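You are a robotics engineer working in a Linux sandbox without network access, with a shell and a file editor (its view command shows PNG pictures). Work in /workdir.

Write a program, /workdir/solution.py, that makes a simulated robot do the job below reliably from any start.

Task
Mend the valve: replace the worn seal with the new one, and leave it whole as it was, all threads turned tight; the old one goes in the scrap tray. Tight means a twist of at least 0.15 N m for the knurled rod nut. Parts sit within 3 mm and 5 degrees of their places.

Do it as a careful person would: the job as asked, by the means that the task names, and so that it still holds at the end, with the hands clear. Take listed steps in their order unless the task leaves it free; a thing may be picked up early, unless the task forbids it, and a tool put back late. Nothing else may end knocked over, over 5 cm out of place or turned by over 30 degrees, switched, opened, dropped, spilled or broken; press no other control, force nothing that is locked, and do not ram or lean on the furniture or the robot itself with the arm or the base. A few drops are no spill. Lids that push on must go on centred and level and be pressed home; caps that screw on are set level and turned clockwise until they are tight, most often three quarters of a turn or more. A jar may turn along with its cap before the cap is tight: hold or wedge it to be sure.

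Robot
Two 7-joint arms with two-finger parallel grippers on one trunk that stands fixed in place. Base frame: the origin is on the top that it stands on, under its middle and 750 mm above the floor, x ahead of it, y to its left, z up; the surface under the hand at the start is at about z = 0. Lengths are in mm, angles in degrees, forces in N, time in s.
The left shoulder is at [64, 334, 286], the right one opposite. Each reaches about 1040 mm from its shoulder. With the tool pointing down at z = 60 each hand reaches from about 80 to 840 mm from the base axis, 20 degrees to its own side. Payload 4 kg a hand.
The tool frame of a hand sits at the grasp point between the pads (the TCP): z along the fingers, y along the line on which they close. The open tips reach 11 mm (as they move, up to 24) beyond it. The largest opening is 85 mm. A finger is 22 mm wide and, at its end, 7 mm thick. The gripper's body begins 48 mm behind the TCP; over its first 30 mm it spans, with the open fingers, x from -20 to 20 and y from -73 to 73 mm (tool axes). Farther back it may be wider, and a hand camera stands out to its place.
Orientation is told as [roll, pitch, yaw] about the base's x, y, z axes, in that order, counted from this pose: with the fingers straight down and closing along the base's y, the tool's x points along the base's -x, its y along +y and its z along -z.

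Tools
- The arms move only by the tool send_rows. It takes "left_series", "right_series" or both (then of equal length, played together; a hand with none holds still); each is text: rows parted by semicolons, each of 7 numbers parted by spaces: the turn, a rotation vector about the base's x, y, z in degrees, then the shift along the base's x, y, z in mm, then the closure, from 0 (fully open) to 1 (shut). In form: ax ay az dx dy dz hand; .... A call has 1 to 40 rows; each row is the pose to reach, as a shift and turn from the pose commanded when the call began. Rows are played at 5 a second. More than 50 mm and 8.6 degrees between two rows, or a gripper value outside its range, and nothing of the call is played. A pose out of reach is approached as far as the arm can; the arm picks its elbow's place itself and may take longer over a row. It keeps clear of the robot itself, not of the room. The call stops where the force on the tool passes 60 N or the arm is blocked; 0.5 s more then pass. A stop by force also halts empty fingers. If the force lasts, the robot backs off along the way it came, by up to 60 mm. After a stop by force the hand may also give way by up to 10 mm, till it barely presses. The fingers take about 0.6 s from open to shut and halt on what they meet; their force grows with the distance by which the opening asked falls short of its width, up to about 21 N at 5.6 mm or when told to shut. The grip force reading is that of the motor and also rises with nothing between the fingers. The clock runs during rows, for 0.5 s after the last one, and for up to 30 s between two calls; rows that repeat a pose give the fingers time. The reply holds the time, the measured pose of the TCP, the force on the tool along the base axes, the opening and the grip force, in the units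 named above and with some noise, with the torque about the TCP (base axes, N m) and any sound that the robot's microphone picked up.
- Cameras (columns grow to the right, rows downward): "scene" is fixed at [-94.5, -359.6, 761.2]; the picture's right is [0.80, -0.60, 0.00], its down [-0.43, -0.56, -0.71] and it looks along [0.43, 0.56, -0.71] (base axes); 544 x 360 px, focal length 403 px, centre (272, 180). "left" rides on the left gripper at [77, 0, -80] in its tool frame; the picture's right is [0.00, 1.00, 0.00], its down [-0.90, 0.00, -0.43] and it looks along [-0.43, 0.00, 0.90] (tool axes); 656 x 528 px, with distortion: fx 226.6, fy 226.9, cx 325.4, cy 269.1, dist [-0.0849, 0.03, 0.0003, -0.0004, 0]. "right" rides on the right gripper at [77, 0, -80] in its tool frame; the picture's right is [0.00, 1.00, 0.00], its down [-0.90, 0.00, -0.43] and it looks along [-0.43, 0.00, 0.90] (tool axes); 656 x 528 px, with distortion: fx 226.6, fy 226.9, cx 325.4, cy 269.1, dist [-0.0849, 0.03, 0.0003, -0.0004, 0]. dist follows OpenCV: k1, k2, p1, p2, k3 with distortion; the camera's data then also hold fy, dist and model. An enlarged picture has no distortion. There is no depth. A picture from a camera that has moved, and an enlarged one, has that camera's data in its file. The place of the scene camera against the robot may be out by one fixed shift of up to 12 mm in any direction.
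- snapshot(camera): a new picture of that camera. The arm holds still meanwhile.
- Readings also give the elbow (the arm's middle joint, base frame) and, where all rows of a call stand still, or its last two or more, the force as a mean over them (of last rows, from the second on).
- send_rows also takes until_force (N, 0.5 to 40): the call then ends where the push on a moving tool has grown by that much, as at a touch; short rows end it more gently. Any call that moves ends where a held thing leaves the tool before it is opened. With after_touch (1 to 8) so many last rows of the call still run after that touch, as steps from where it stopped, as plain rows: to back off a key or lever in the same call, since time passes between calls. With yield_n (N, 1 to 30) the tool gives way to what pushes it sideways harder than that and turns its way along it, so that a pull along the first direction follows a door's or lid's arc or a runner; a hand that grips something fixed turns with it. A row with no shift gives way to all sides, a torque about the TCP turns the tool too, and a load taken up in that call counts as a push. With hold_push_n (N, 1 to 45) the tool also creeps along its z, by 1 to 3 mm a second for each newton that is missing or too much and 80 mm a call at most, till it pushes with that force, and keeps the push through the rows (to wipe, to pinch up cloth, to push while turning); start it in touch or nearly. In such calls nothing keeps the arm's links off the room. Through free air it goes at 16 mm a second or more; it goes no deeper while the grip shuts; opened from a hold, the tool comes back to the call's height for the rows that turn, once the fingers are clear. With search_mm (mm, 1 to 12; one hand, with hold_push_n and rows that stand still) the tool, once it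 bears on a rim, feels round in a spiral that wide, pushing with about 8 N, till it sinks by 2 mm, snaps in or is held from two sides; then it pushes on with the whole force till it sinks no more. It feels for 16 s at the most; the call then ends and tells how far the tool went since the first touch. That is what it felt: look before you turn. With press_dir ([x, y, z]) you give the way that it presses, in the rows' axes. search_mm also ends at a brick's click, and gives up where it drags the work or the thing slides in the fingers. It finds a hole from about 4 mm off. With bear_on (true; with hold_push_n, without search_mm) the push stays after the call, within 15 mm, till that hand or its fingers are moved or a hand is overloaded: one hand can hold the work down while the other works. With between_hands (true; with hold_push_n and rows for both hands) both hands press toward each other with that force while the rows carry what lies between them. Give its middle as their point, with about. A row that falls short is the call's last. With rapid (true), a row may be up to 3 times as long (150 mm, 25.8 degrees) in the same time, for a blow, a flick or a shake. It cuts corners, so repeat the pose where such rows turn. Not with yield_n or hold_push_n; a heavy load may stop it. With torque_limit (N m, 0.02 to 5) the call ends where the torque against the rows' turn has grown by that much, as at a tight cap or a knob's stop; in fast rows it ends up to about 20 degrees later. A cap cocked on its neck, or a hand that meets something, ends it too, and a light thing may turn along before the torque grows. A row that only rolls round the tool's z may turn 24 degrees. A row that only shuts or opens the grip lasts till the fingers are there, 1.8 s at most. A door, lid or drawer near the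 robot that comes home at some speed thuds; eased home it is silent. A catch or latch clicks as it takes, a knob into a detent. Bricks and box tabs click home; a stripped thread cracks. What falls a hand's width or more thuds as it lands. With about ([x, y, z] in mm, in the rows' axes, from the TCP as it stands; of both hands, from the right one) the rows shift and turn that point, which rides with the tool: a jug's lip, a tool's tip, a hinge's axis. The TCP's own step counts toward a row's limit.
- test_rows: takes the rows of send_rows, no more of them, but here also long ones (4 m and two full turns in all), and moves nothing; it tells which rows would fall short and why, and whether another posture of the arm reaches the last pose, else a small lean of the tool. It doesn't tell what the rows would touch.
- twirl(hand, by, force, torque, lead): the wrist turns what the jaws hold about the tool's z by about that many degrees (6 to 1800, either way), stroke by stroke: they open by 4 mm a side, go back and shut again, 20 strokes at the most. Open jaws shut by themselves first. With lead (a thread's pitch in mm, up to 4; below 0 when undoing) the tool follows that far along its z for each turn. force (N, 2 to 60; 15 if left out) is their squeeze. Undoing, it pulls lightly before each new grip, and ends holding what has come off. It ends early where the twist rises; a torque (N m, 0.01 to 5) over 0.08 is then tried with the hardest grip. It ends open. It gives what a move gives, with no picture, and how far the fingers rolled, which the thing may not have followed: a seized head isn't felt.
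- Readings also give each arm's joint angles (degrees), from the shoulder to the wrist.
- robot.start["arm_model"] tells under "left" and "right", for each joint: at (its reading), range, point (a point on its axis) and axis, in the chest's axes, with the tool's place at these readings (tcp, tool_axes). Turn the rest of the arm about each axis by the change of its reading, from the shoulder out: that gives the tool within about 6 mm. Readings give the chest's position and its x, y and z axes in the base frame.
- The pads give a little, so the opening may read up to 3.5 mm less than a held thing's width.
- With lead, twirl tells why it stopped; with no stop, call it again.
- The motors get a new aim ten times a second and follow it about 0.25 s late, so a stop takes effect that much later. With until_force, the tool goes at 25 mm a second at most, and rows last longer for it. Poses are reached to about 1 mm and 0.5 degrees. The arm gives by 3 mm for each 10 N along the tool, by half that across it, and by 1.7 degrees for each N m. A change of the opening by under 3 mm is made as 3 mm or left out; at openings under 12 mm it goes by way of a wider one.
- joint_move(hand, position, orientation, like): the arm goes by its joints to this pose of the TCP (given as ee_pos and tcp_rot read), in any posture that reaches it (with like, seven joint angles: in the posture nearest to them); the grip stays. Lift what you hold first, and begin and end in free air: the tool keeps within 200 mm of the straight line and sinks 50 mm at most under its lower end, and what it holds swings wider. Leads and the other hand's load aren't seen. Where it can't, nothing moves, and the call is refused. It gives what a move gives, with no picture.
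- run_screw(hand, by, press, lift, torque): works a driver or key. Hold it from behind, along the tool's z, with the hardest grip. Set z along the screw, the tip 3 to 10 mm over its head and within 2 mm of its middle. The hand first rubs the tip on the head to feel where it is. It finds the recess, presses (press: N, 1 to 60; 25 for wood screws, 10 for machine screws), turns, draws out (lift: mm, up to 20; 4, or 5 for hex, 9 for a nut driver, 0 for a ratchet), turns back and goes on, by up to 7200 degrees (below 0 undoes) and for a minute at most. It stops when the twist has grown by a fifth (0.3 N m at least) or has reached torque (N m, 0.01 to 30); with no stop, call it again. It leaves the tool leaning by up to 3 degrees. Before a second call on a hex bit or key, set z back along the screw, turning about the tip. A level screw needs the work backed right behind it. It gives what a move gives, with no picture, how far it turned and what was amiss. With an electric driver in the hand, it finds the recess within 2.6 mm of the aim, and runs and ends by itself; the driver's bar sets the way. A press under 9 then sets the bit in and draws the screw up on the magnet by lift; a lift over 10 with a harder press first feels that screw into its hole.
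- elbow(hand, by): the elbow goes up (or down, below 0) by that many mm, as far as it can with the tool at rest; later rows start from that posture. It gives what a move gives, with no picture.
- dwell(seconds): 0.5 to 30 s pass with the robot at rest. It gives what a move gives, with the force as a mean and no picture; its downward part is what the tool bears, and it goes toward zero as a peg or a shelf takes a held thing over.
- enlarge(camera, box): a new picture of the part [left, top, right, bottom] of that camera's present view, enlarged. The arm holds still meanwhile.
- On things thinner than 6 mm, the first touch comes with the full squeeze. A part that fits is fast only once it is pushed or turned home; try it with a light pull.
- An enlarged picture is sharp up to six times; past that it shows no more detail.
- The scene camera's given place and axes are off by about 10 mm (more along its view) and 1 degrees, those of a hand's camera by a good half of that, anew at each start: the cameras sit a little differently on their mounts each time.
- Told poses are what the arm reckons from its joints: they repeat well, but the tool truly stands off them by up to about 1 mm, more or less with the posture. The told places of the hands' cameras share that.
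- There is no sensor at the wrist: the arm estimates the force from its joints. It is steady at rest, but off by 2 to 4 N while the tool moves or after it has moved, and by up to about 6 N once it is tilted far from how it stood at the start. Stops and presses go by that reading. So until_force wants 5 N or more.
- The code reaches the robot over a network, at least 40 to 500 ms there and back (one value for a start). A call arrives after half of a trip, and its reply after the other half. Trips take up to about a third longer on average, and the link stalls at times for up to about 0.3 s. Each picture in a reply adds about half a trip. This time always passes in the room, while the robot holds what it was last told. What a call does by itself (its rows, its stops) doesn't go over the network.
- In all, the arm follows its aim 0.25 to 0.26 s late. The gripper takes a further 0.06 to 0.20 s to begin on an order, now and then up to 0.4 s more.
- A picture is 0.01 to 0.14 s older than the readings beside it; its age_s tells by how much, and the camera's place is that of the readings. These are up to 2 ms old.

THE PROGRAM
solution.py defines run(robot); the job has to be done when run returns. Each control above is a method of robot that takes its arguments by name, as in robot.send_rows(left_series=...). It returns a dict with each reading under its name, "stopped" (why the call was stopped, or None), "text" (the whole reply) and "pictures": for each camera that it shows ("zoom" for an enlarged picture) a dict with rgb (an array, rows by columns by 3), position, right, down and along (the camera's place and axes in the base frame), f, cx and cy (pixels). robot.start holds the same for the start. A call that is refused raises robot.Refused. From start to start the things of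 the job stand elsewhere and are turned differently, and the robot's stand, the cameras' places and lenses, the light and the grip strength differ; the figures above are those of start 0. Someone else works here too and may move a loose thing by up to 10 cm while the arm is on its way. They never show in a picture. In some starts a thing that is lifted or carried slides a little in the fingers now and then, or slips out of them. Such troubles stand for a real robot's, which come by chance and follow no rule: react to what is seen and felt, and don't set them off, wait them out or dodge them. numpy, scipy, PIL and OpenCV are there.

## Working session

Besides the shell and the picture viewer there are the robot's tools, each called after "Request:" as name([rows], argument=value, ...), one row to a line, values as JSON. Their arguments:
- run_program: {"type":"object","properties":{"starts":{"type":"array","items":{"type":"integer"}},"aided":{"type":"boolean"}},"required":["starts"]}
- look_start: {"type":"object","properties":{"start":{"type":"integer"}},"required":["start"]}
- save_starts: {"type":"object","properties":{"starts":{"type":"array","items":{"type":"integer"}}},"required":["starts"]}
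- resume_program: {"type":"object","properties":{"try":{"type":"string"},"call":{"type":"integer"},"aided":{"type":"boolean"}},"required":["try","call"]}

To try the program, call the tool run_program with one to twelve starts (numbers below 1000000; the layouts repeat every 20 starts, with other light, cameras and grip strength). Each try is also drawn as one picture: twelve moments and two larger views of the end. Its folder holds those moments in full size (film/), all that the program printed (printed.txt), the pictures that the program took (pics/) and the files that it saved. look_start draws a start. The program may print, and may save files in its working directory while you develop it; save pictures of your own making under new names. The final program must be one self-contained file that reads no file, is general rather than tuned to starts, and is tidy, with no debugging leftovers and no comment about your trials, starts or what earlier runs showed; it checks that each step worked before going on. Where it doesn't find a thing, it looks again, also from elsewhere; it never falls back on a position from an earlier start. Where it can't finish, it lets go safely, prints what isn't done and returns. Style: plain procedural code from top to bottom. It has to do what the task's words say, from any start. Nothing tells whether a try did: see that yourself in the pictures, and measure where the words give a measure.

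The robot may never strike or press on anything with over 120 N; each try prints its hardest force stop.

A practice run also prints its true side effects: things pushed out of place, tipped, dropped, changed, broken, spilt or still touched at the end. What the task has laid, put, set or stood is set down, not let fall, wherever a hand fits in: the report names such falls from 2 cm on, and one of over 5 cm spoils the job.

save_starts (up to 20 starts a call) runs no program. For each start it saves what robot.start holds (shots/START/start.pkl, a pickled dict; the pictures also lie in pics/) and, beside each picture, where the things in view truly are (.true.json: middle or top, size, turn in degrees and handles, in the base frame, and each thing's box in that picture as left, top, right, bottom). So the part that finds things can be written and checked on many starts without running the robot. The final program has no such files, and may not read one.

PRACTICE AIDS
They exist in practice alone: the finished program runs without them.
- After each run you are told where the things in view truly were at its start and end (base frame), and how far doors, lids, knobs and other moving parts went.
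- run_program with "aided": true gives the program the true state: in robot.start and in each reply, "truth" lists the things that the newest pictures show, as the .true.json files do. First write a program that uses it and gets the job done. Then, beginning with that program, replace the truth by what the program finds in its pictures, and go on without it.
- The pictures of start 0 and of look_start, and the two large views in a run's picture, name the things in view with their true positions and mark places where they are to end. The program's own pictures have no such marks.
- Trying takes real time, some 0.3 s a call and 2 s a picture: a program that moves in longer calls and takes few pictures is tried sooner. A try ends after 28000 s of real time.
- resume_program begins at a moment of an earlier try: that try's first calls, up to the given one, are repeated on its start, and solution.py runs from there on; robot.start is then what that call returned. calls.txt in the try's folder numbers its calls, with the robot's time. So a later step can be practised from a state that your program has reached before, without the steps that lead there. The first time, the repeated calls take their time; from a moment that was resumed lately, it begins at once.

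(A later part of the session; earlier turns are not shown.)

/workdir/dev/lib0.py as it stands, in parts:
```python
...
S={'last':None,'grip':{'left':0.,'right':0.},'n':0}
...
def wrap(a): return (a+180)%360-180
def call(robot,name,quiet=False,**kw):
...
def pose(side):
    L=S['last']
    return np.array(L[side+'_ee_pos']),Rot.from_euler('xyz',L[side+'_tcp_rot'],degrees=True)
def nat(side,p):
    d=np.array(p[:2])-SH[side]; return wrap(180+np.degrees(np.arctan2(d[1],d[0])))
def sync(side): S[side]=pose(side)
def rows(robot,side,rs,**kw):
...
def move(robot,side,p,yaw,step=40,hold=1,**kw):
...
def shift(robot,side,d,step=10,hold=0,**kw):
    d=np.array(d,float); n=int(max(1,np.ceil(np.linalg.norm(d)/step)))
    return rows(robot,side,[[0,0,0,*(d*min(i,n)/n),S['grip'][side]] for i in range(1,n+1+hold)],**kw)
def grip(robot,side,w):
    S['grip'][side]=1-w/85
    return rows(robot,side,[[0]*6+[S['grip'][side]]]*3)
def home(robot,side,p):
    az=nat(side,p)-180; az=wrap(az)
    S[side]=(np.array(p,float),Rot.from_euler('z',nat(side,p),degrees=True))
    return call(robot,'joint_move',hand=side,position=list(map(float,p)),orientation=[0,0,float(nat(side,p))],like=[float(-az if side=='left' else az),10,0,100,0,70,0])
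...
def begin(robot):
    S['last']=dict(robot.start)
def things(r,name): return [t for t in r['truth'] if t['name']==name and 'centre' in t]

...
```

Request:
run_program(starts=[1,2,3,4], aided=true)

```text
start 1: the program ran to its end; ended at 190 s after 74 calls; force stops 0; side effects: none; picture: runs/009_start1/film.png
truly, at the start (base frame, mm): new seal middle [148.0, 147.0, 7.0], turned -136.0 degrees; air barrel middle [240.0, 72.0, 60.0], turned -90.0 degrees; brass piston middle [240.0, 72.0, 76.0], turned -90.0 degrees; end cover middle [240.0, 72.0, 82.0], turned -90.0 degrees; knurled rod nut middle [240.0, 98.0, 97.0], turned -90.0 degrees; knurled rod nut middle [240.0, 46.0, 97.0], turned -90.0 degrees; scrap tray top [240.0, -118.0, 4.0], turned -69.0 degrees; valve leaflet middle [443.0, -46.0, 133.0], turned -91.0 degrees; scrap tray middle [240.0, -118.0, 20.0], turned -69.0 degrees; parts box middle [690.0, 542.0, 23.0], turned -97.0 degrees
truly, at the end (base frame, mm): new seal middle [148.0, 147.0, 7.0], turned -136.0 degrees; air barrel middle [240.0, 72.0, 60.0], turned -90.0 degrees; brass piston middle [240.0, 72.0, 76.0], turned -90.0 degrees; end cover middle [240.0, 72.0, 82.0], turned -90.0 degrees; knurled rod nut middle [240.0, 98.0, 101.0], turned -35.0 degrees; knurled rod nut middle [240.0, 46.0, 97.0], turned -90.0 degrees; scrap tray top [240.0, -118.0, 4.0], turned -69.0 degrees; scrap tray middle [240.0, -118.0, 20.0], turned -69.0 degrees; valve leaflet middle [443.0, -46.0, 133.0], turned -91.0 degrees; supply carton middle [665.0, -408.0, 55.0], turned -87.0 degrees
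F -0.6 1.4 -0.5 Tz 0.3 w 31.4 0.1 q 67 18 -9 -108
54 send torque=0.25 t 160.2 | 240.4 98.1 120.1 | 0.1 0.1 4.7 F -2.3 1.1 -0.3 Tz 0.21 w 21.5 38.9 q 18 -43 25 96
55 pic nut_turn 
   TRUTH [('od nut', [240.0, 98.0, 102.0], 151.0, 0), ('od nut', [240.0, 46.0, 97.0], -90.0, 0)]
56 send  t 165.7 | 240.4 98.1 119.8 | 0.2 0.0 -115.0 F -1.6 1.1 -0.2 Tz 0.1 w 31.4 0.0 q 68 20 -10 -106
57 send torque=0.25 t 168.6 | 240.4 98.2 119.6 | 0.2 0.0 -176.4 F -1.8 2.1 0.5 Tz 0.11 w 21.8 38.9 q 55 4 -2 -53 stopped in row 8 (left hand): the torque grew by the amount asked; the commanded pose is now the measured one
58 pic nut_turn 
   TRUTH [('od nut', [240.0, 98.0, 101.0], 90.0, 0), ('od nut', [240.0, 46.0, 97.0], -90.0, 0)]
59 send  t 170.3 | 240.4 98.2 119.6 | 0.2 0.0 177.8 F -2.2 0.3 -0.5 Tz 0.02 w 21.8 38.6 q 54 2 -1 -48
60 pic nut_tight 
   TRUTH [('od nut', [240.0, 98.0, 101.0], 84.0, 0), ('od nut', [240.0, 46.0, 97.0], -90.0, 0)]
61 send  t 172.1 | 240.2 97.9 119.4 | 0.2 0.0 171.7 F -1.9 1.3 -0.1 Tz 0.2 w 21.8 38.6 q 52 1 -1 -43
62 pic nut_tight 
   TRUTH [('od nut', [240.0, 98.0, 101.0], 78.0, 0), ('od nut', [240.0, 46.0, 97.0], -90.0, 0)]
63 send  t 173.9 | 240.2 97.9 119.4 | 0.2 0.0 165.9 F -0.8 1.3 -1.2 Tz 0.13 w 21.8 38.7 q 51 -0 0 -38
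64 pic nut_tight 
   TRUTH [('od nut', [240.0, 98.0, 101.0], 72.0, 0), ('od nut', [240.0, 46.0, 97.0], -90.0, 0)]
65 send  t 175.6 | 240.3 97.9 119.4 | 0.2 0.0 159.6 F -0.3 1.4 0.1 Tz 0.26 w 21.8 38.7 q 50 -2 1 -32
66 pic nut_tight 
   TRUTH [('od nut', [240.0, 98.0, 101.0], 66.0, 0), ('od nut', [240.0, 46.0, 97.0], -90.0, 0)]
67 send  t 177.4 | 240.3 97.8 119.4 | 0.2 0.0 153.9 F -0.4 1.6 0.1 Tz 0.21 w 21.8 38.7 q 49 -4 2 -27
68 pic nut_tight 
   TRUTH [('od nut', [240.0, 98.0, 101.0], 60.0, 0), ('od nut', [240.0, 46.0, 97.0], -90.0, 0)]
69 send  t 179.2 | 240.3 97.8 119.4 | 0.2 0.0 147.9 F -0.3 0.4 0.3 Tz 0.25 w 21.8 38.7 q 48 -5 2 -22
70 pic nut_tight 
   TRUTH [('od nut', [240.0, 98.0, 101.0], 54.0, 0), ('od nut', [240.0, 46.0, 97.0], -90.0, 0)]
71 send  t 180.7 | 240.2 97.8 119.3 | 0.2 0.0 147.9 F -0.5 0.3 0.3 Tz 0.24 w 30.7 0.1 q 48 -5 2 -22
72 send  t 182.5 | 240.5 98.0 116.7 | 0.3 0.0 -175.1 F -0.1 2.3 -0.1 Tz 0.27 w 30.7 0.2 q 55 4 -2 -54
73 twir hand=left by=90 force=20 torque=0.3 lead=1 t 189.8 | 240.3 97.7 116.5 | 0.1 -0.1 95.0 F -1.5 0.7 0.6 Tz 0.32 w 32.6 0.1 q 34 -22 12 20 fingers rolled: 90.0 strokes: 2
74 pic nut_twirl 
   TRUTH [('od nut', [240.0, 98.0, 101.0], -35.0, 0), ('od nut', [240.0, 46.0, 97.0], -90.0, 0)]

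start 2: the program ran to its end; ended at 228 s after 75 calls; force stops 0; side effects: none; picture: runs/009_start2/film.png
truly, at the start (base frame, mm): new seal middle [230.0, -244.0, 7.0], turned -143.0 degrees; air barrel middle [380.0, 13.0, 60.0], turned 45.0 degrees; brass piston middle [380.0, 13.0, 76.0], turned 45.0 degrees; end cover middle [380.0, 13.0, 82.0], turned 45.0 degrees; knurled rod nut middle [362.0, -6.0, 97.0], turned 45.0 degrees; knurled rod nut middle [399.0, 31.0, 97.0], turned 45.0 degrees; scrap tray top [581.0, 204.0, 4.0], turned 45.0 degrees; valve leaflet middle [252.0, 208.0, 133.0], turned 43.0 degrees; scrap tray middle [581.0, 204.0, 20.0], turned 45.0 degrees
truly, at the end (base frame, mm): new seal middle [230.0, -244.0, 7.0], turned -143.0 degrees; air barrel middle [380.0, 13.0, 60.0], turned 45.0 degrees; brass piston middle [380.0, 13.0, 76.0], turned 45.0 degrees; end cover middle [380.0, 13.0, 82.0], turned 45.0 degrees; knurled rod nut middle [362.0, -6.0, 102.0], turned -91.0 degrees; knurled rod nut middle [399.0, 31.0, 97.0], turned 45.0 degrees; scrap tray top [581.0, 204.0, 4.0], turned 45.0 degrees; valve leaflet middle [252.0, 208.0, 133.0], turned 43.0 degrees; scrap tray middle [581.0, 204.0, 20.0], turned 45.0 degrees
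]
55 send torque=0.25 hold_p=6 t 189.0 | 362.1 -5.8 122.4 | 0.1 0.0 15.0 F -1.1 4.5 6.7 Tz -0.1 w 21.6 32.1 q 22 -41 31 90
56 pic nut_turn 
   TRUTH [('od nut', [362.0, -6.0, 102.0], 44.0, 0), ('od nut', [399.0, 31.0, 97.0], 45.0, 0)]
57 send  t 195.8 | 363.0 -6.3 119.9 | 0.1 -0.2 -104.8 F -2.4 -0.6 0.7 Tz -0.19 w 31.7 0.1 q 64 23 -17 -108
58 send torque=0.25 t 197.6 | 361.9 -6.0 119.6 | -0.2 -0.1 -114.3 F -0.1 1.0 -1.1 Tz -0.16 w 21.6 32.7 q 62 21 -15 -100 stopped in row 4 (left hand): the torque grew by the amount asked; the commanded pose is now the measured one
59 pic nut_turn 
   TRUTH [('od nut', [362.0, -6.0, 102.0], 35.0, 0), ('od nut', [399.0, 31.0, 97.0], 45.0, 0)]
60 send  t 200.4 | 361.9 -6.0 119.6 | -0.2 -0.1 -120.0 F -0.7 -0.4 -0.9 Tz 0.04 w 21.6 32.5 q 61 19 -14 -95
61 pic nut_tight 
   TRUTH [('od nut', [362.0, -6.0, 102.0], 29.0, 0), ('od nut', [399.0, 31.0, 97.0], 45.0, 0)]
62 send  t 203.2 | 361.9 -6.0 119.6 | -0.2 -0.1 -126.1 F 2.6 -1.1 -0.1 Tz -0.04 w 21.6 32.9 q 60 17 -12 -90
63 pic nut_tight 
   TRUTH [('od nut', [362.0, -6.0, 102.0], 23.0, 0), ('od nut', [399.0, 31.0, 97.0], 45.0, 0)]
64 send  t 206.0 | 361.9 -6.0 119.6 | -0.2 -0.1 -132.2 F 1.4 -1.2 -1.0 Tz -0.04 w 21.6 33.5 q 58 16 -11 -85
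65 pic nut_tight 
   TRUTH [('od nut', [362.0, -6.0, 102.0], 17.0, 0), ('od nut', [399.0, 31.0, 97.0], 45.0, 0)]
66 send  t 208.8 | 361.8 -6.0 119.6 | -0.2 -0.1 -138.2 F 0.1 1.1 -0.6 Tz -0.18 w 21.6 32.7 q 57 14 -10 -80
67 pic nut_tight 
   TRUTH [('od nut', [362.0, -6.0, 102.0], 11.0, 0), ('od nut', [399.0, 31.0, 97.0], 45.0, 0)]
68 send  t 211.7 | 361.8 -6.0 119.6 | -0.2 -0.1 -144.0 F 0.4 1.2 -0.8 Tz -0.05 w 21.6 33.1 q 56 12 -9 -76
69 pic nut_tight 
   TRUTH [('od nut', [362.0, -6.0, 102.0], 5.0, 0), ('od nut', [399.0, 31.0, 97.0], 45.0, 0)]
70 send  t 214.5 | 361.8 -6.0 119.5 | -0.2 -0.1 -150.2 F 1.4 -0.5 1.2 Tz 0.04 w 21.6 32.4 q 55 11 -8 -71
71 pic nut_tight 
   TRUTH [('od nut', [362.0, -6.0, 102.0], -1.0, 0), ('od nut', [399.0, 31.0, 97.0], 45.0, 0)]
72 send  t 217.1 | 361.8 -5.9 119.5 | -0.2 -0.1 -150.2 F 1.8 -0.4 1.2 Tz 0.02 w 31.7 0.1 q 55 11 -8 -71
73 send  t 218.9 | 362.4 -6.5 117.1 | 0.1 -0.1 -164.4 F -0.1 0.0 -0.9 Tz 0.05 w 31.7 0.1 q 52 7 -5 -59
74 twir hand=left by=90 force=20 torque=0.3 lead=1 t 226.8 | 362.2 -5.8 116.8 | 0.0 -0.1 105.2 F 0.2 0.0 -0.4 Tz 0.06 w 32.0 0.0 q 36 -18 13 15 fingers rolled: 90.0 strokes: 2
75 pic nut_twirl 
   TRUTH [('od nut', [362.0, -6.0, 102.0], -91.0, 0), ('od nut', [399.0, 31.0, 97.0], 45.0, 0)]

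start 3: the program ran to its end; ended at 219 s after 81 calls; force stops 0; side effects: none; picture: runs/009_start3/film.png
truly, at the start (base frame, mm): new seal middle [75.0, 95.0, 7.0], turned -88.0 degrees; air barrel middle [190.0, 72.0, 60.0], turned -90.0 degrees; brass piston middle [190.0, 72.0, 76.0], turned -90.0 degrees; end cover middle [190.0, 72.0, 82.0], turned -90.0 degrees; knurled rod nut middle [190.0, 98.0, 97.0], turned -90.0 degrees; knurled rod nut middle [190.0, 46.0, 97.0], turned -90.0 degrees; scrap tray top [182.0, -119.0, 4.0], turned -89.0 degrees; valve leaflet middle [463.0, -19.0, 133.0], turned -91.0 degrees; scrap tray middle [182.0, -119.0, 20.0], turned -89.0 degrees
truly, at the end (base frame, mm): new seal middle [75.0, 95.0, 7.0], turned -88.0 degrees; air barrel middle [190.0, 72.0, 60.0], turned -90.0 degrees; brass piston middle [190.0, 72.0, 76.0], turned -90.0 degrees; end cover middle [190.0, 72.0, 82.0], turned -90.0 degrees; knurled rod nut middle [190.0, 98.0, 100.0], turned 114.0 degrees; knurled rod nut middle [190.0, 46.0, 97.0], turned -90.0 degrees; scrap tray top [182.0, -119.0, 4.0], turned -89.0 degrees; scrap tray middle [182.0, -119.0, 20.0], turned -89.0 degrees; valve leaflet middle [463.0, -19.0, 133.0], turned -91.0 degrees; supply carton middle [615.0, -408.0, 55.0], turned -87.0 degrees
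torque=0.25 t 176.3 | 190.2 97.5 119.8 | -0.5 0.5 -3.2 F -3.8 -1.5 -0.1 Tz 0.08 w 21.6 28.3 q 24 -44 22 99
61 pic nut_turn 
   TRUTH [('od nut', [190.0, 98.0, 102.0], 31.0, 0), ('od nut', [190.0, 46.0, 97.0], -90.0, 0)]
62 send  t 181.6 | 190.6 97.6 120.1 | -0.3 0.3 -123.2 F -0.3 0.4 0.3 Tz 0.12 w 30.8 0.1 q 72 13 -6 -111
63 send torque=0.25 t 187.1 | 190.4 97.5 119.5 | -0.5 0.5 -3.6 F -3.2 -2.2 -0.3 Tz 0.11 w 22.1 27.8 q 23 -45 23 98
64 send  t 192.7 | 190.7 98.1 119.5 | -0.4 0.0 -122.9 F 0.9 0.8 1.7 Tz 0.32 w 31.5 0.0 q 72 14 -6 -110
65 send torque=0.25 t 197.7 | 189.6 97.6 118.8 | -0.3 0.5 -3.3 F -2.3 -3.0 1.5 Tz 0.07 w 22.1 27.7 q 24 -44 23 98
66 send  t 203.2 | 190.8 98.1 119.2 | -0.2 0.4 -123.2 F -0.5 -1.0 0.4 Tz 0.03 w 30.8 0.1 q 75 17 -7 -109
67 send torque=0.25 t 207.5 | 190.5 96.7 118.7 | -0.5 0.6 117.4 F 0.1 -1.0 0.8 Tz 0.2 w 21.6 28.1 q 51 -12 7 -6 stopped in row 12 (left hand): the torque grew by the amount asked; the commanded pose is now the measured one
68 pic nut_turn 
   TRUTH [('od nut', [190.0, 98.0, 100.0], 150.0, 0), ('od nut', [190.0, 46.0, 97.0], -90.0, 0)]
69 send  t 209.2 | 190.4 96.7 118.7 | -0.5 0.6 111.5 F -0.5 -0.5 1.1 Tz 0.23 w 21.6 27.8 q 49 -14 7 -0
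70 pic nut_tight 
   TRUTH [('od nut', [190.0, 98.0, 100.0], 144.0, 0), ('od nut', [190.0, 46.0, 97.0], -90.0, 0)]
71 send  t 210.8 | 190.3 96.7 118.7 | -0.5 0.6 105.7 F -1.1 0.2 0.2 Tz 0.27 w 21.6 27.9 q 48 -15 8 5
72 pic nut_tight 
   TRUTH [('od nut', [190.0, 98.0, 100.0], 138.0, 0), ('od nut', [190.0, 46.0, 97.0], -90.0, 0)]
73 send  t 212.5 | 190.2 96.7 118.7 | -0.5 0.6 99.7 F -0.8 0.6 0.7 Tz 0.33 w 21.6 27.9 q 47 -17 9 10
74 pic nut_tight 
   TRUTH [('od nut', [190.0, 98.0, 100.0], 132.0, 0), ('od nut', [190.0, 46.0, 97.0], -90.0, 0)]
75 send  t 214.1 | 190.1 96.7 118.6 | -0.5 0.5 93.6 F 0.2 0.5 1.2 Tz 0.25 w 21.6 27.6 q 45 -18 9 15
76 pic nut_tight 
   TRUTH [('od nut', [190.0, 98.0, 100.0], 126.0, 0), ('od nut', [190.0, 46.0, 97.0], -90.0, 0)]
77 send  t 215.8 | 190.1 96.7 118.6 | -0.5 0.5 87.4 F -1.3 0.4 1.5 Tz 0.16 w 21.6 28.1 q 44 -20 10 21
78 pic nut_tight 
   TRUTH [('od nut', [190.0, 98.0, 100.0], 120.0, 0), ('od nut', [190.0, 46.0, 97.0], -90.0, 0)]
79 send  t 217.4 | 190.0 96.8 118.6 | -0.5 0.5 81.7 F -0.6 0.1 0.0 Tz 0.19 w 21.6 27.7 q 42 -22 11 26
80 pic nut_tight 
   TRUTH [('od nut', [190.0, 98.0, 100.0], 114.0, 0), ('od nut', [190.0, 46.0, 97.0], -90.0, 0)]
81 send  t 218.9 | 190.0 96.8 118.6 | -0.5 0.5 81.7 F -0.2 -0.1 -0.2 Tz 0.18 w 30.8 0.1 q 42 -22 11 26

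start 4: the program ran to its end; ended at 291 s after 91 calls; force stops 0; side effects: none; picture: runs/009_start4/film.png
truly, at the start (base frame, mm): new seal middle [402.0, 235.0, 7.0], turned 11.0 degrees; air barrel middle [240.0, 22.0, 60.0], turned -90.0 degrees; brass piston middle [240.0, 22.0, 76.0], turned -90.0 degrees; end cover middle [240.0, 22.0, 82.0], turned -90.0 degrees; knurled rod nut middle [240.0, 48.0, 97.0], turned -90.0 degrees; knurled rod nut middle [240.0, -4.0, 97.0], turned -90.0 degrees; scrap tray top [144.0, -194.0, 4.0], turned -62.0 degrees; valve leaflet middle [576.0, -1.0, 133.0], turned -82.0 degrees
truly, at the end (base frame, mm): new seal middle [402.0, 235.0, 7.0], turned 11.0 degrees; air barrel middle [240.0, 22.0, 60.0], turned -90.0 degrees; brass piston middle [240.0, 22.0, 76.0], turned -89.0 degrees; end cover middle [240.0, 22.0, 82.0], turned -90.0 degrees; knurled rod nut middle [240.0, 48.0, 97.0], turned 116.0 degrees; knurled rod nut middle [240.0, -4.0, 97.0], turned -90.0 degrees; scrap tray top [144.0, -194.0, 4.0], turned -62.0 degrees; scrap tray middle [144.0, -194.0, 20.0], turned -62.0 degrees; valve leaflet middle [576.0, -1.0, 133.0], turned -82.0 degrees; supply carton middle [665.0, -458.0, 55.0], turned -87.0 degrees
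47 33 89
70 send  t 241.2 | 240.6 49.2 113.6 | 0.3 -0.1 -119.5 F 2.0 0.7 1.2 Tz 0.04 w 31.6 0.1 q 71 18 -11 -106
71 send torque=0.25 t 246.4 | 239.1 48.1 114.1 | 0.1 0.0 0.1 F -0.8 -1.0 1.8 Tz 0.02 w 21.6 22.5 q 22 -47 33 89
72 send  t 251.7 | 240.7 49.5 113.5 | 0.1 -0.2 -119.4 F 0.6 2.3 3.8 Tz -0.03 w 32.0 0.2 q 71 18 -11 -106
73 send torque=0.25 t 257.3 | 239.0 48.0 114.2 | 0.1 0.0 0.8 F -0.8 -0.7 5.8 Tz 0.11 w 21.9 21.8 q 22 -47 32 88
74 send  t 263.0 | 240.7 49.3 113.3 | 0.0 -0.1 -119.2 F 1.0 2.6 4.9 Tz 0.04 w 31.6 0.7 q 71 18 -11 -106
75 send torque=0.25 t 268.1 | 239.2 47.7 114.2 | 0.1 -0.1 1.1 F -1.0 0.3 8.3 Tz 0.04 w 21.6 23.4 q 22 -48 33 87
76 send  t 273.8 | 241.4 49.8 113.3 | 0.2 0.0 -119.3 F 1.7 2.0 6.5 Tz -0.04 w 30.8 0.4 q 71 18 -11 -106
77 send torque=0.25 t 277.5 | 241.8 47.7 114.0 | 0.6 0.1 172.4 F -0.4 -1.6 -0.9 Tz 0.06 w 21.6 22.5 q 56 -2 0 -49 stopped in row 9 (left hand): the torque grew by the amount asked; the commanded pose is now the measured one
78 pic nut_turn 
   TRUTH [('od nut', [240.0, 48.0, 97.0], 117.0, 0), ('od nut', [240.0, -4.0, 97.0], -90.0, 0)]
79 send  t 279.4 | 241.9 47.4 114.0 | 0.5 0.0 166.3 F -1.2 -0.8 -0.6 Tz -0.03 w 21.9 22.6 q 54 -3 1 -44
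80 pic nut_tight 
   TRUTH [('od nut', [240.0, 48.0, 97.0], 117.0, 0), ('od nut', [240.0, -4.0, 97.0], -90.0, 0)]
81 send  t 281.4 | 241.4 47.3 114.1 | 0.3 -0.1 160.3 F -2.8 0.9 0.2 Tz 0.22 w 21.9 23.8 q 53 -5 2 -40
82 pic nut_tight 
   TRUTH [('od nut', [240.0, 48.0, 97.0], 116.0, 0), ('od nut', [240.0, -4.0, 97.0], -90.0, 0)]
83 send  t 283.3 | 241.8 47.3 114.0 | 0.5 0.1 154.2 F -3.1 0.5 0.5 Tz -0.05 w 21.6 22.5 q 52 -6 3 -35
84 pic nut_tight 
   TRUTH [('od nut', [240.0, 48.0, 97.0], 116.0, 0), ('od nut', [240.0, -4.0, 97.0], -90.0, 0)]
85 send  t 285.2 | 242.3 46.7 114.1 | 0.6 0.3 148.1 F -1.5 -1.3 0.0 Tz 0.06 w 21.6 23.0 q 50 -8 4 -30
86 pic nut_tight 
   TRUTH [('od nut', [240.0, 48.0, 97.0], 116.0, 0), ('od nut', [240.0, -4.0, 97.0], -90.0, 0)]
87 send  t 287.1 | 242.4 46.2 114.1 | 0.5 0.1 142.1 F -1.5 -1.7 -1.0 Tz 0.2 w 21.9 22.6 q 49 -10 6 -25
88 pic nut_tight 
   TRUTH [('od nut', [240.0, 48.0, 97.0], 116.0, 0), ('od nut', [240.0, -4.0, 97.0], -90.0, 0)]
89 send  t 289.1 | 241.7 46.4 114.1 | 0.5 0.2 135.9 F 0.0 -1.1 -0.7 Tz 0.05 w 21.9 22.7 q 48 -12 6 -20
90 pic nut_tight 
   TRUTH [('od nut', [240.0, 48.0, 97.0], 116.0, 0), ('od nut', [240.0, -4.0, 97.0], -90.0, 0)]
91 send  t 290.8 | 242.4 47.9 113.9 | 0.5 0.2 135.8 F 1.9 0.1 -0.3 Tz 0.09 w 31.6 0.1 q 48 -12 6 -19
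```

```bash
cd /workdir; for d in $(ls -d runs/* | tail -4); do echo $d; stat -c %y $d/printed.txt; sed '1,/MARK/d' $d/printed.txt | grep -v ' pic ' | grep -v 'w 3[01]' | sed 's/the force on the tool changed.*tool got//; s/ q [-0-9 ]*/ /; s/; the commanded.*//; s/od nut//g; s/\.0,/,/g' | cut -c1-200 | awk '/torque=0.25 t/ && !/stopped/ {n++; if(n>1) next} {print}'; done
```

```text
runs/009_start1
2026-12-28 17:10:11.583080206 +0000
48 send  t 139.4 | 239.8 98.2 135.7 | 0.1 0.0 -115.1 F -0.6 0.8 -0.6 Tz 0.26 w 21.8 38.9 
49 send until_=6 t 142.2 | 240.2 98.2 123.2 | 0.1 0.0 -115.1 F -1.2 1.2 0.3 Tz 0.25 w 21.8 38.0 stopped in row 11 (left hand): 
   TRUTH [('', [240, 98, 103.0], -89, 0), ('', [240, 46, 97.0], -90, 0)]
51 send torque=0.25 hold_p=6 t 149.4 | 239.8 97.9 122.1 | 0.3 0.0 5.3 F -1.1 3.0 5.6 Tz 0.32 w 21.8 39.2 
   TRUTH [('', [240, 98, 102.0], 32, 0), ('', [240, 46, 97.0], -90, 0)]
54 send torque=0.25 t 160.2 | 240.4 98.1 120.1 | 0.1 0.1 4.7 F -2.3 1.1 -0.3 Tz 0.21 w 21.5 38.9 
   TRUTH [('', [240, 98, 102.0], 151, 0), ('', [240, 46, 97.0], -90, 0)]
57 send torque=0.25 t 168.6 | 240.4 98.2 119.6 | 0.2 0.0 -176.4 F -1.8 2.1 0.5 Tz 0.11 w 21.8 38.9 stopped in row 8 (left hand): the torque grew by the amount asked
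   TRUTH [('', [240, 98, 101.0], 90, 0), ('', [240, 46, 97.0], -90, 0)]
59 send  t 170.3 | 240.4 98.2 119.6 | 0.2 0.0 177.8 F -2.2 0.3 -0.5 Tz 0.02 w 21.8 38.6 
   TRUTH [('', [240, 98, 101.0], 84, 0), ('', [240, 46, 97.0], -90, 0)]
61 send  t 172.1 | 240.2 97.9 119.4 | 0.2 0.0 171.7 F -1.9 1.3 -0.1 Tz 0.2 w 21.8 38.6 
   TRUTH [('', [240, 98, 101.0], 78, 0), ('', [240, 46, 97.0], -90, 0)]
63 send  t 173.9 | 240.2 97.9 119.4 | 0.2 0.0 165.9 F -0.8 1.3 -1.2 Tz 0.13 w 21.8 38.7 
   TRUTH [('', [240, 98, 101.0], 72, 0), ('', [240, 46, 97.0], -90, 0)]
65 send  t 175.6 | 240.3 97.9 119.4 | 0.2 0.0 159.6 F -0.3 1.4 0.1 Tz 0.26 w 21.8 38.7 
   TRUTH [('', [240, 98, 101.0], 66, 0), ('', [240, 46, 97.0], -90, 0)]
67 send  t 177.4 | 240.3 97.8 119.4 | 0.2 0.0 153.9 F -0.4 1.6 0.1 Tz 0.21 w 21.8 38.7 
   TRUTH [('', [240, 98, 101.0], 60, 0), ('', [240, 46, 97.0], -90, 0)]
69 send  t 179.2 | 240.3 97.8 119.4 | 0.2 0.0 147.9 F -0.3 0.4 0.3 Tz 0.25 w 21.8 38.7 
   TRUTH [('', [240, 98, 101.0], 54, 0), ('', [240, 46, 97.0], -90, 0)]
73 twir hand=left by=90 force=20 torque=0.3 lead=1 t 189.8 | 240.3 97.7 116.5 | 0.1 -0.1 95.0 F -1.5 0.7 0.6 Tz 0.32 w 32.6 0.1 fingers rolled: 90.0 strokes: 2
   TRUTH [('', [240, 98, 101.0], -35, 0), ('', [240, 46, 97.0], -90, 0)]
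runs/009_start2
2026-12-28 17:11:06.249879087 +0000
52 send  t 175.2 | 363.2 -5.6 134.9 | 0.0 0.0 -104.7 F -1.3 -0.6 1.4 Tz -0.08 w 22.1 32.5 
53 send until_=6 t 178.3 | 363.1 -6.1 126.0 | 0.0 0.0 -104.7 F -0.5 1.7 0.2 Tz 0.0 w 22.1 32.8 stopped in row 10 (left hand): 
   TRUTH [('', [363, -6, 106.0], -76, 0), ('', [399, 31, 97.0], 45, 0)]
55 send torque=0.25 hold_p=6 t 189.0 | 362.1 -5.8 122.4 | 0.1 0.0 15.0 F -1.1 4.5 6.7 Tz -0.1 w 21.6 32.1 
   TRUTH [('', [362, -6, 102.0], 44, 0), ('', [399, 31, 97.0], 45, 0)]
58 send torque=0.25 t 197.6 | 361.9 -6.0 119.6 | -0.2 -0.1 -114.3 F -0.1 1.0 -1.1 Tz -0.16 w 21.6 32.7 stopped in row 4 (left hand): the torque grew by the amount asked
   TRUTH [('', [362, -6, 102.0], 35, 0), ('', [399, 31, 97.0], 45, 0)]
60 send  t 200.4 | 361.9 -6.0 119.6 | -0.2 -0.1 -120.0 F -0.7 -0.4 -0.9 Tz 0.04 w 21.6 32.5 
   TRUTH [('', [362, -6, 102.0], 29, 0), ('', [399, 31, 97.0], 45, 0)]
62 send  t 203.2 | 361.9 -6.0 119.6 | -0.2 -0.1 -126.1 F 2.6 -1.1 -0.1 Tz -0.04 w 21.6 32.9 
   TRUTH [('', [362, -6, 102.0], 23, 0), ('', [399, 31, 97.0], 45, 0)]
64 send  t 206.0 | 361.9 -6.0 119.6 | -0.2 -0.1 -132.2 F 1.4 -1.2 -1.0 Tz -0.04 w 21.6 33.5 
   TRUTH [('', [362, -6, 102.0], 17, 0), ('', [399, 31, 97.0], 45, 0)]
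66 send  t 208.8 | 361.8 -6.0 119.6 | -0.2 -0.1 -138.2 F 0.1 1.1 -0.6 Tz -0.18 w 21.6 32.7 
   TRUTH [('', [362, -6, 102.0], 11, 0), ('', [399, 31, 97.0], 45, 0)]
68 send  t 211.7 | 361.8 -6.0 119.6 | -0.2 -0.1 -144.0 F 0.4 1.2 -0.8 Tz -0.05 w 21.6 33.1 
   TRUTH [('', [362, -6, 102.0], 5, 0), ('', [399, 31, 97.0], 45, 0)]
70 send  t 214.5 | 361.8 -6.0 119.5 | -0.2 -0.1 -150.2 F 1.4 -0.5 1.2 Tz 0.04 w 21.6 32.4 
   TRUTH [('', [362, -6, 102.0], -1, 0), ('', [399, 31, 97.0], 45, 0)]
74 twir hand=left by=90 force=20 torque=0.3 lead=1 t 226.8 | 362.2 -5.8 116.8 | 0.0 -0.1 105.2 F 0.2 0.0 -0.4 Tz 0.06 w 32.0 0.0 fingers rolled: 90.0 strokes: 2
   TRUTH [('', [362, -6, 102.0], -91, 0), ('', [399, 31, 97.0], 45, 0)]
runs/009_start3
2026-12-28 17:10:58.235094805 +0000
52 send  t 149.3 | 191.9 98.5 135.7 | 0.0 0.0 -123.2 F 0.0 0.2 1.5 Tz 0.22 w 22.1 27.9 
53 send until_=6 t 151.7 | 191.6 97.4 126.3 | 0.0 0.0 -123.2 F -1.1 0.2 1.2 Tz 0.11 w 22.1 27.7 stopped in row 9 (left hand): 
   TRUTH [('', [191, 98, 106.0], 150, 0), ('', [190, 46, 97.0], -90, 0)]
55 send hold_p=8 search=4 t 158.0 | 190.6 97.7 123.2 | -0.3 0.3 -123.1 F -1.1 -0.9 0.4 Tz 0.12 w 22.1 27.6 the left tool went since the first touch: [-0.9, 0.3, -3.0] stopped in row 5 (left hand): it 
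   TRUTH [('', [190, 98, 103.0], 150, 0), ('', [190, 46, 97.0], -90, 0)]
57 send torque=0.25 hold_p=6 t 165.1 | 190.0 97.7 122.4 | -0.6 0.3 -3.3 F -2.6 -1.6 3.9 Tz 0.25 w 22.1 28.0 
   TRUTH [('', [190, 98, 102.0], -89, 0), ('', [190, 46, 97.0], -90, 0)]
60 send torque=0.25 t 176.3 | 190.2 97.5 119.8 | -0.5 0.5 -3.2 F -3.8 -1.5 -0.1 Tz 0.08 w 21.6 28.3 
   TRUTH [('', [190, 98, 102.0], 31, 0), ('', [190, 46, 97.0], -90, 0)]
67 send torque=0.25 t 207.5 | 190.5 96.7 118.7 | -0.5 0.6 117.4 F 0.1 -1.0 0.8 Tz 0.2 w 21.6 28.1 stopped in row 12 (left hand): the torque grew by the amount asked
   TRUTH [('', [190, 98, 100.0], 150, 0), ('', [190, 46, 97.0], -90, 0)]
69 send  t 209.2 | 190.4 96.7 118.7 | -0.5 0.6 111.5 F -0.5 -0.5 1.1 Tz 0.23 w 21.6 27.8 
   TRUTH [('', [190, 98, 100.0], 144, 0), ('', [190, 46, 97.0], -90, 0)]
71 send  t 210.8 | 190.3 96.7 118.7 | -0.5 0.6 105.7 F -1.1 0.2 0.2 Tz 0.27 w 21.6 27.9 
   TRUTH [('', [190, 98, 100.0], 138, 0), ('', [190, 46, 97.0], -90, 0)]
73 send  t 212.5 | 190.2 96.7 118.7 | -0.5 0.6 99.7 F -0.8 0.6 0.7 Tz 0.33 w 21.6 27.9 
   TRUTH [('', [190, 98, 100.0], 132, 0), ('', [190, 46, 97.0], -90, 0)]
75 send  t 214.1 | 190.1 96.7 118.6 | -0.5 0.5 93.6 F 0.2 0.5 1.2 Tz 0.25 w 21.6 27.6 
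   TRUTH [('', [190, 98, 100.0], 126, 0), ('', [190, 46, 97.0], -90, 0)]
77 send  t 215.8 | 190.1 96.7 118.6 | -0.5 0.5 87.4 F -1.3 0.4 1.5 Tz 0.16 w 21.6 28.1 
   TRUTH [('', [190, 98, 100.0], 120, 0), ('', [190, 46, 97.0], -90, 0)]
79 send  t 217.4 | 190.0 96.8 118.6 | -0.5 0.5 81.7 F -0.6 0.1 0.0 Tz 0.19 w 21.6 27.7 
   TRUTH [('', [190, 98, 100.0], 114, 0), ('', [190, 46, 97.0], -90, 0)]
runs/009_start4
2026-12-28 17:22:54.152619693 +0000
52 send  t 155.1 | 243.2 48.8 135.5 | -0.2 0.2 -119.6 F 1.3 -1.2 0.9 Tz 0.02 w 21.6 22.7 
53 send until_=6 t 157.5 | 243.0 47.7 127.3 | -0.2 0.2 -119.6 F 0.1 -0.2 0.7 Tz 0.01 w 21.6 23.1 stopped in row 9 (left hand): 
   TRUTH [('', [243, 47, 107.0], 135, 0), ('', [240, -4, 97.0], -90, 0)]
55 send hold_p=8 search=4 t 168.7 | 240.3 49.0 120.7 | 0.2 -0.2 -119.6 F 3.1 -0.6 1.2 Tz 0.06 w 21.6 23.1 the left tool went since the first touch: [-2.5, 1.5, -6.4] stopped in row 5 (left hand): it s
   TRUTH [('', [240, 48, 103.0], 135, 0), ('', [240, -4, 97.0], -90, 0)]
57 send torque=0.25 hold_p=6 t 176.0 | 238.9 47.8 119.3 | 0.0 -0.4 0.4 F -1.6 -0.2 5.4 Tz 0.0 w 21.6 22.7 
   TRUTH [('', [240, 48, 102.0], -103, 0), ('', [240, -4, 97.0], -90, 0)]
60 send torque=0.25 t 187.3 | 239.5 48.0 116.7 | 0.1 -0.2 0.0 F -1.5 -1.6 0.7 Tz 0.08 w 21.6 22.8 
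   TRUTH [('', [240, 48, 102.0], 17, 0), ('', [240, -4, 97.0], -90, 0)]
72 send  t 251.7 | 240.7 49.5 113.5 | 0.1 -0.2 -119.4 F 0.6 2.3 3.8 Tz -0.03 w 32.0 0.2 
77 send torque=0.25 t 277.5 | 241.8 47.7 114.0 | 0.6 0.1 172.4 F -0.4 -1.6 -0.9 Tz 0.06 w 21.6 22.5 stopped in row 9 (left hand): the torque grew by the amount asked
   TRUTH [('', [240, 48, 97.0], 117, 0), ('', [240, -4, 97.0], -90, 0)]
79 send  t 279.4 | 241.9 47.4 114.0 | 0.5 0.0 166.3 F -1.2 -0.8 -0.6 Tz -0.03 w 21.9 22.6 
   TRUTH [('', [240, 48, 97.0], 117, 0), ('', [240, -4, 97.0], -90, 0)]
81 send  t 281.4 | 241.4 47.3 114.1 | 0.3 -0.1 160.3 F -2.8 0.9 0.2 Tz 0.22 w 21.9 23.8 
   TRUTH [('', [240, 48, 97.0], 116, 0), ('', [240, -4, 97.0], -90, 0)]
83 send  t 283.3 | 241.8 47.3 114.0 | 0.5 0.1 154.2 F -3.1 0.5 0.5 Tz -0.05 w 21.6 22.5 
   TRUTH [('', [240, 48, 97.0], 116, 0), ('', [240, -4, 97.0], -90, 0)]
85 send  t 285.2 | 242.3 46.7 114.1 | 0.6 0.3 148.1 F -1.5 -1.3 0.0 Tz 0.06 w 21.6 23.0 
   TRUTH [('', [240, 48, 97.0], 116, 0), ('', [240, -4, 97.0], -90, 0)]
87 send  t 287.1 | 242.4 46.2 114.1 | 0.5 0.1 142.1 F -1.5 -1.7 -1.0 Tz 0.2 w 21.9 22.6 
   TRUTH [('', [240, 48, 97.0], 116, 0), ('', [240, -4, 97.0], -90, 0)]
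89 send  t 289.1 | 241.7 46.4 114.1 | 0.5 0.2 135.9 F 0.0 -1.1 -0.7 Tz 0.05 w 21.9 22.7 
   TRUTH [('', [240, 48, 97.0], 116, 0), ('', [240, -4, 97.0], -90, 0)]
```

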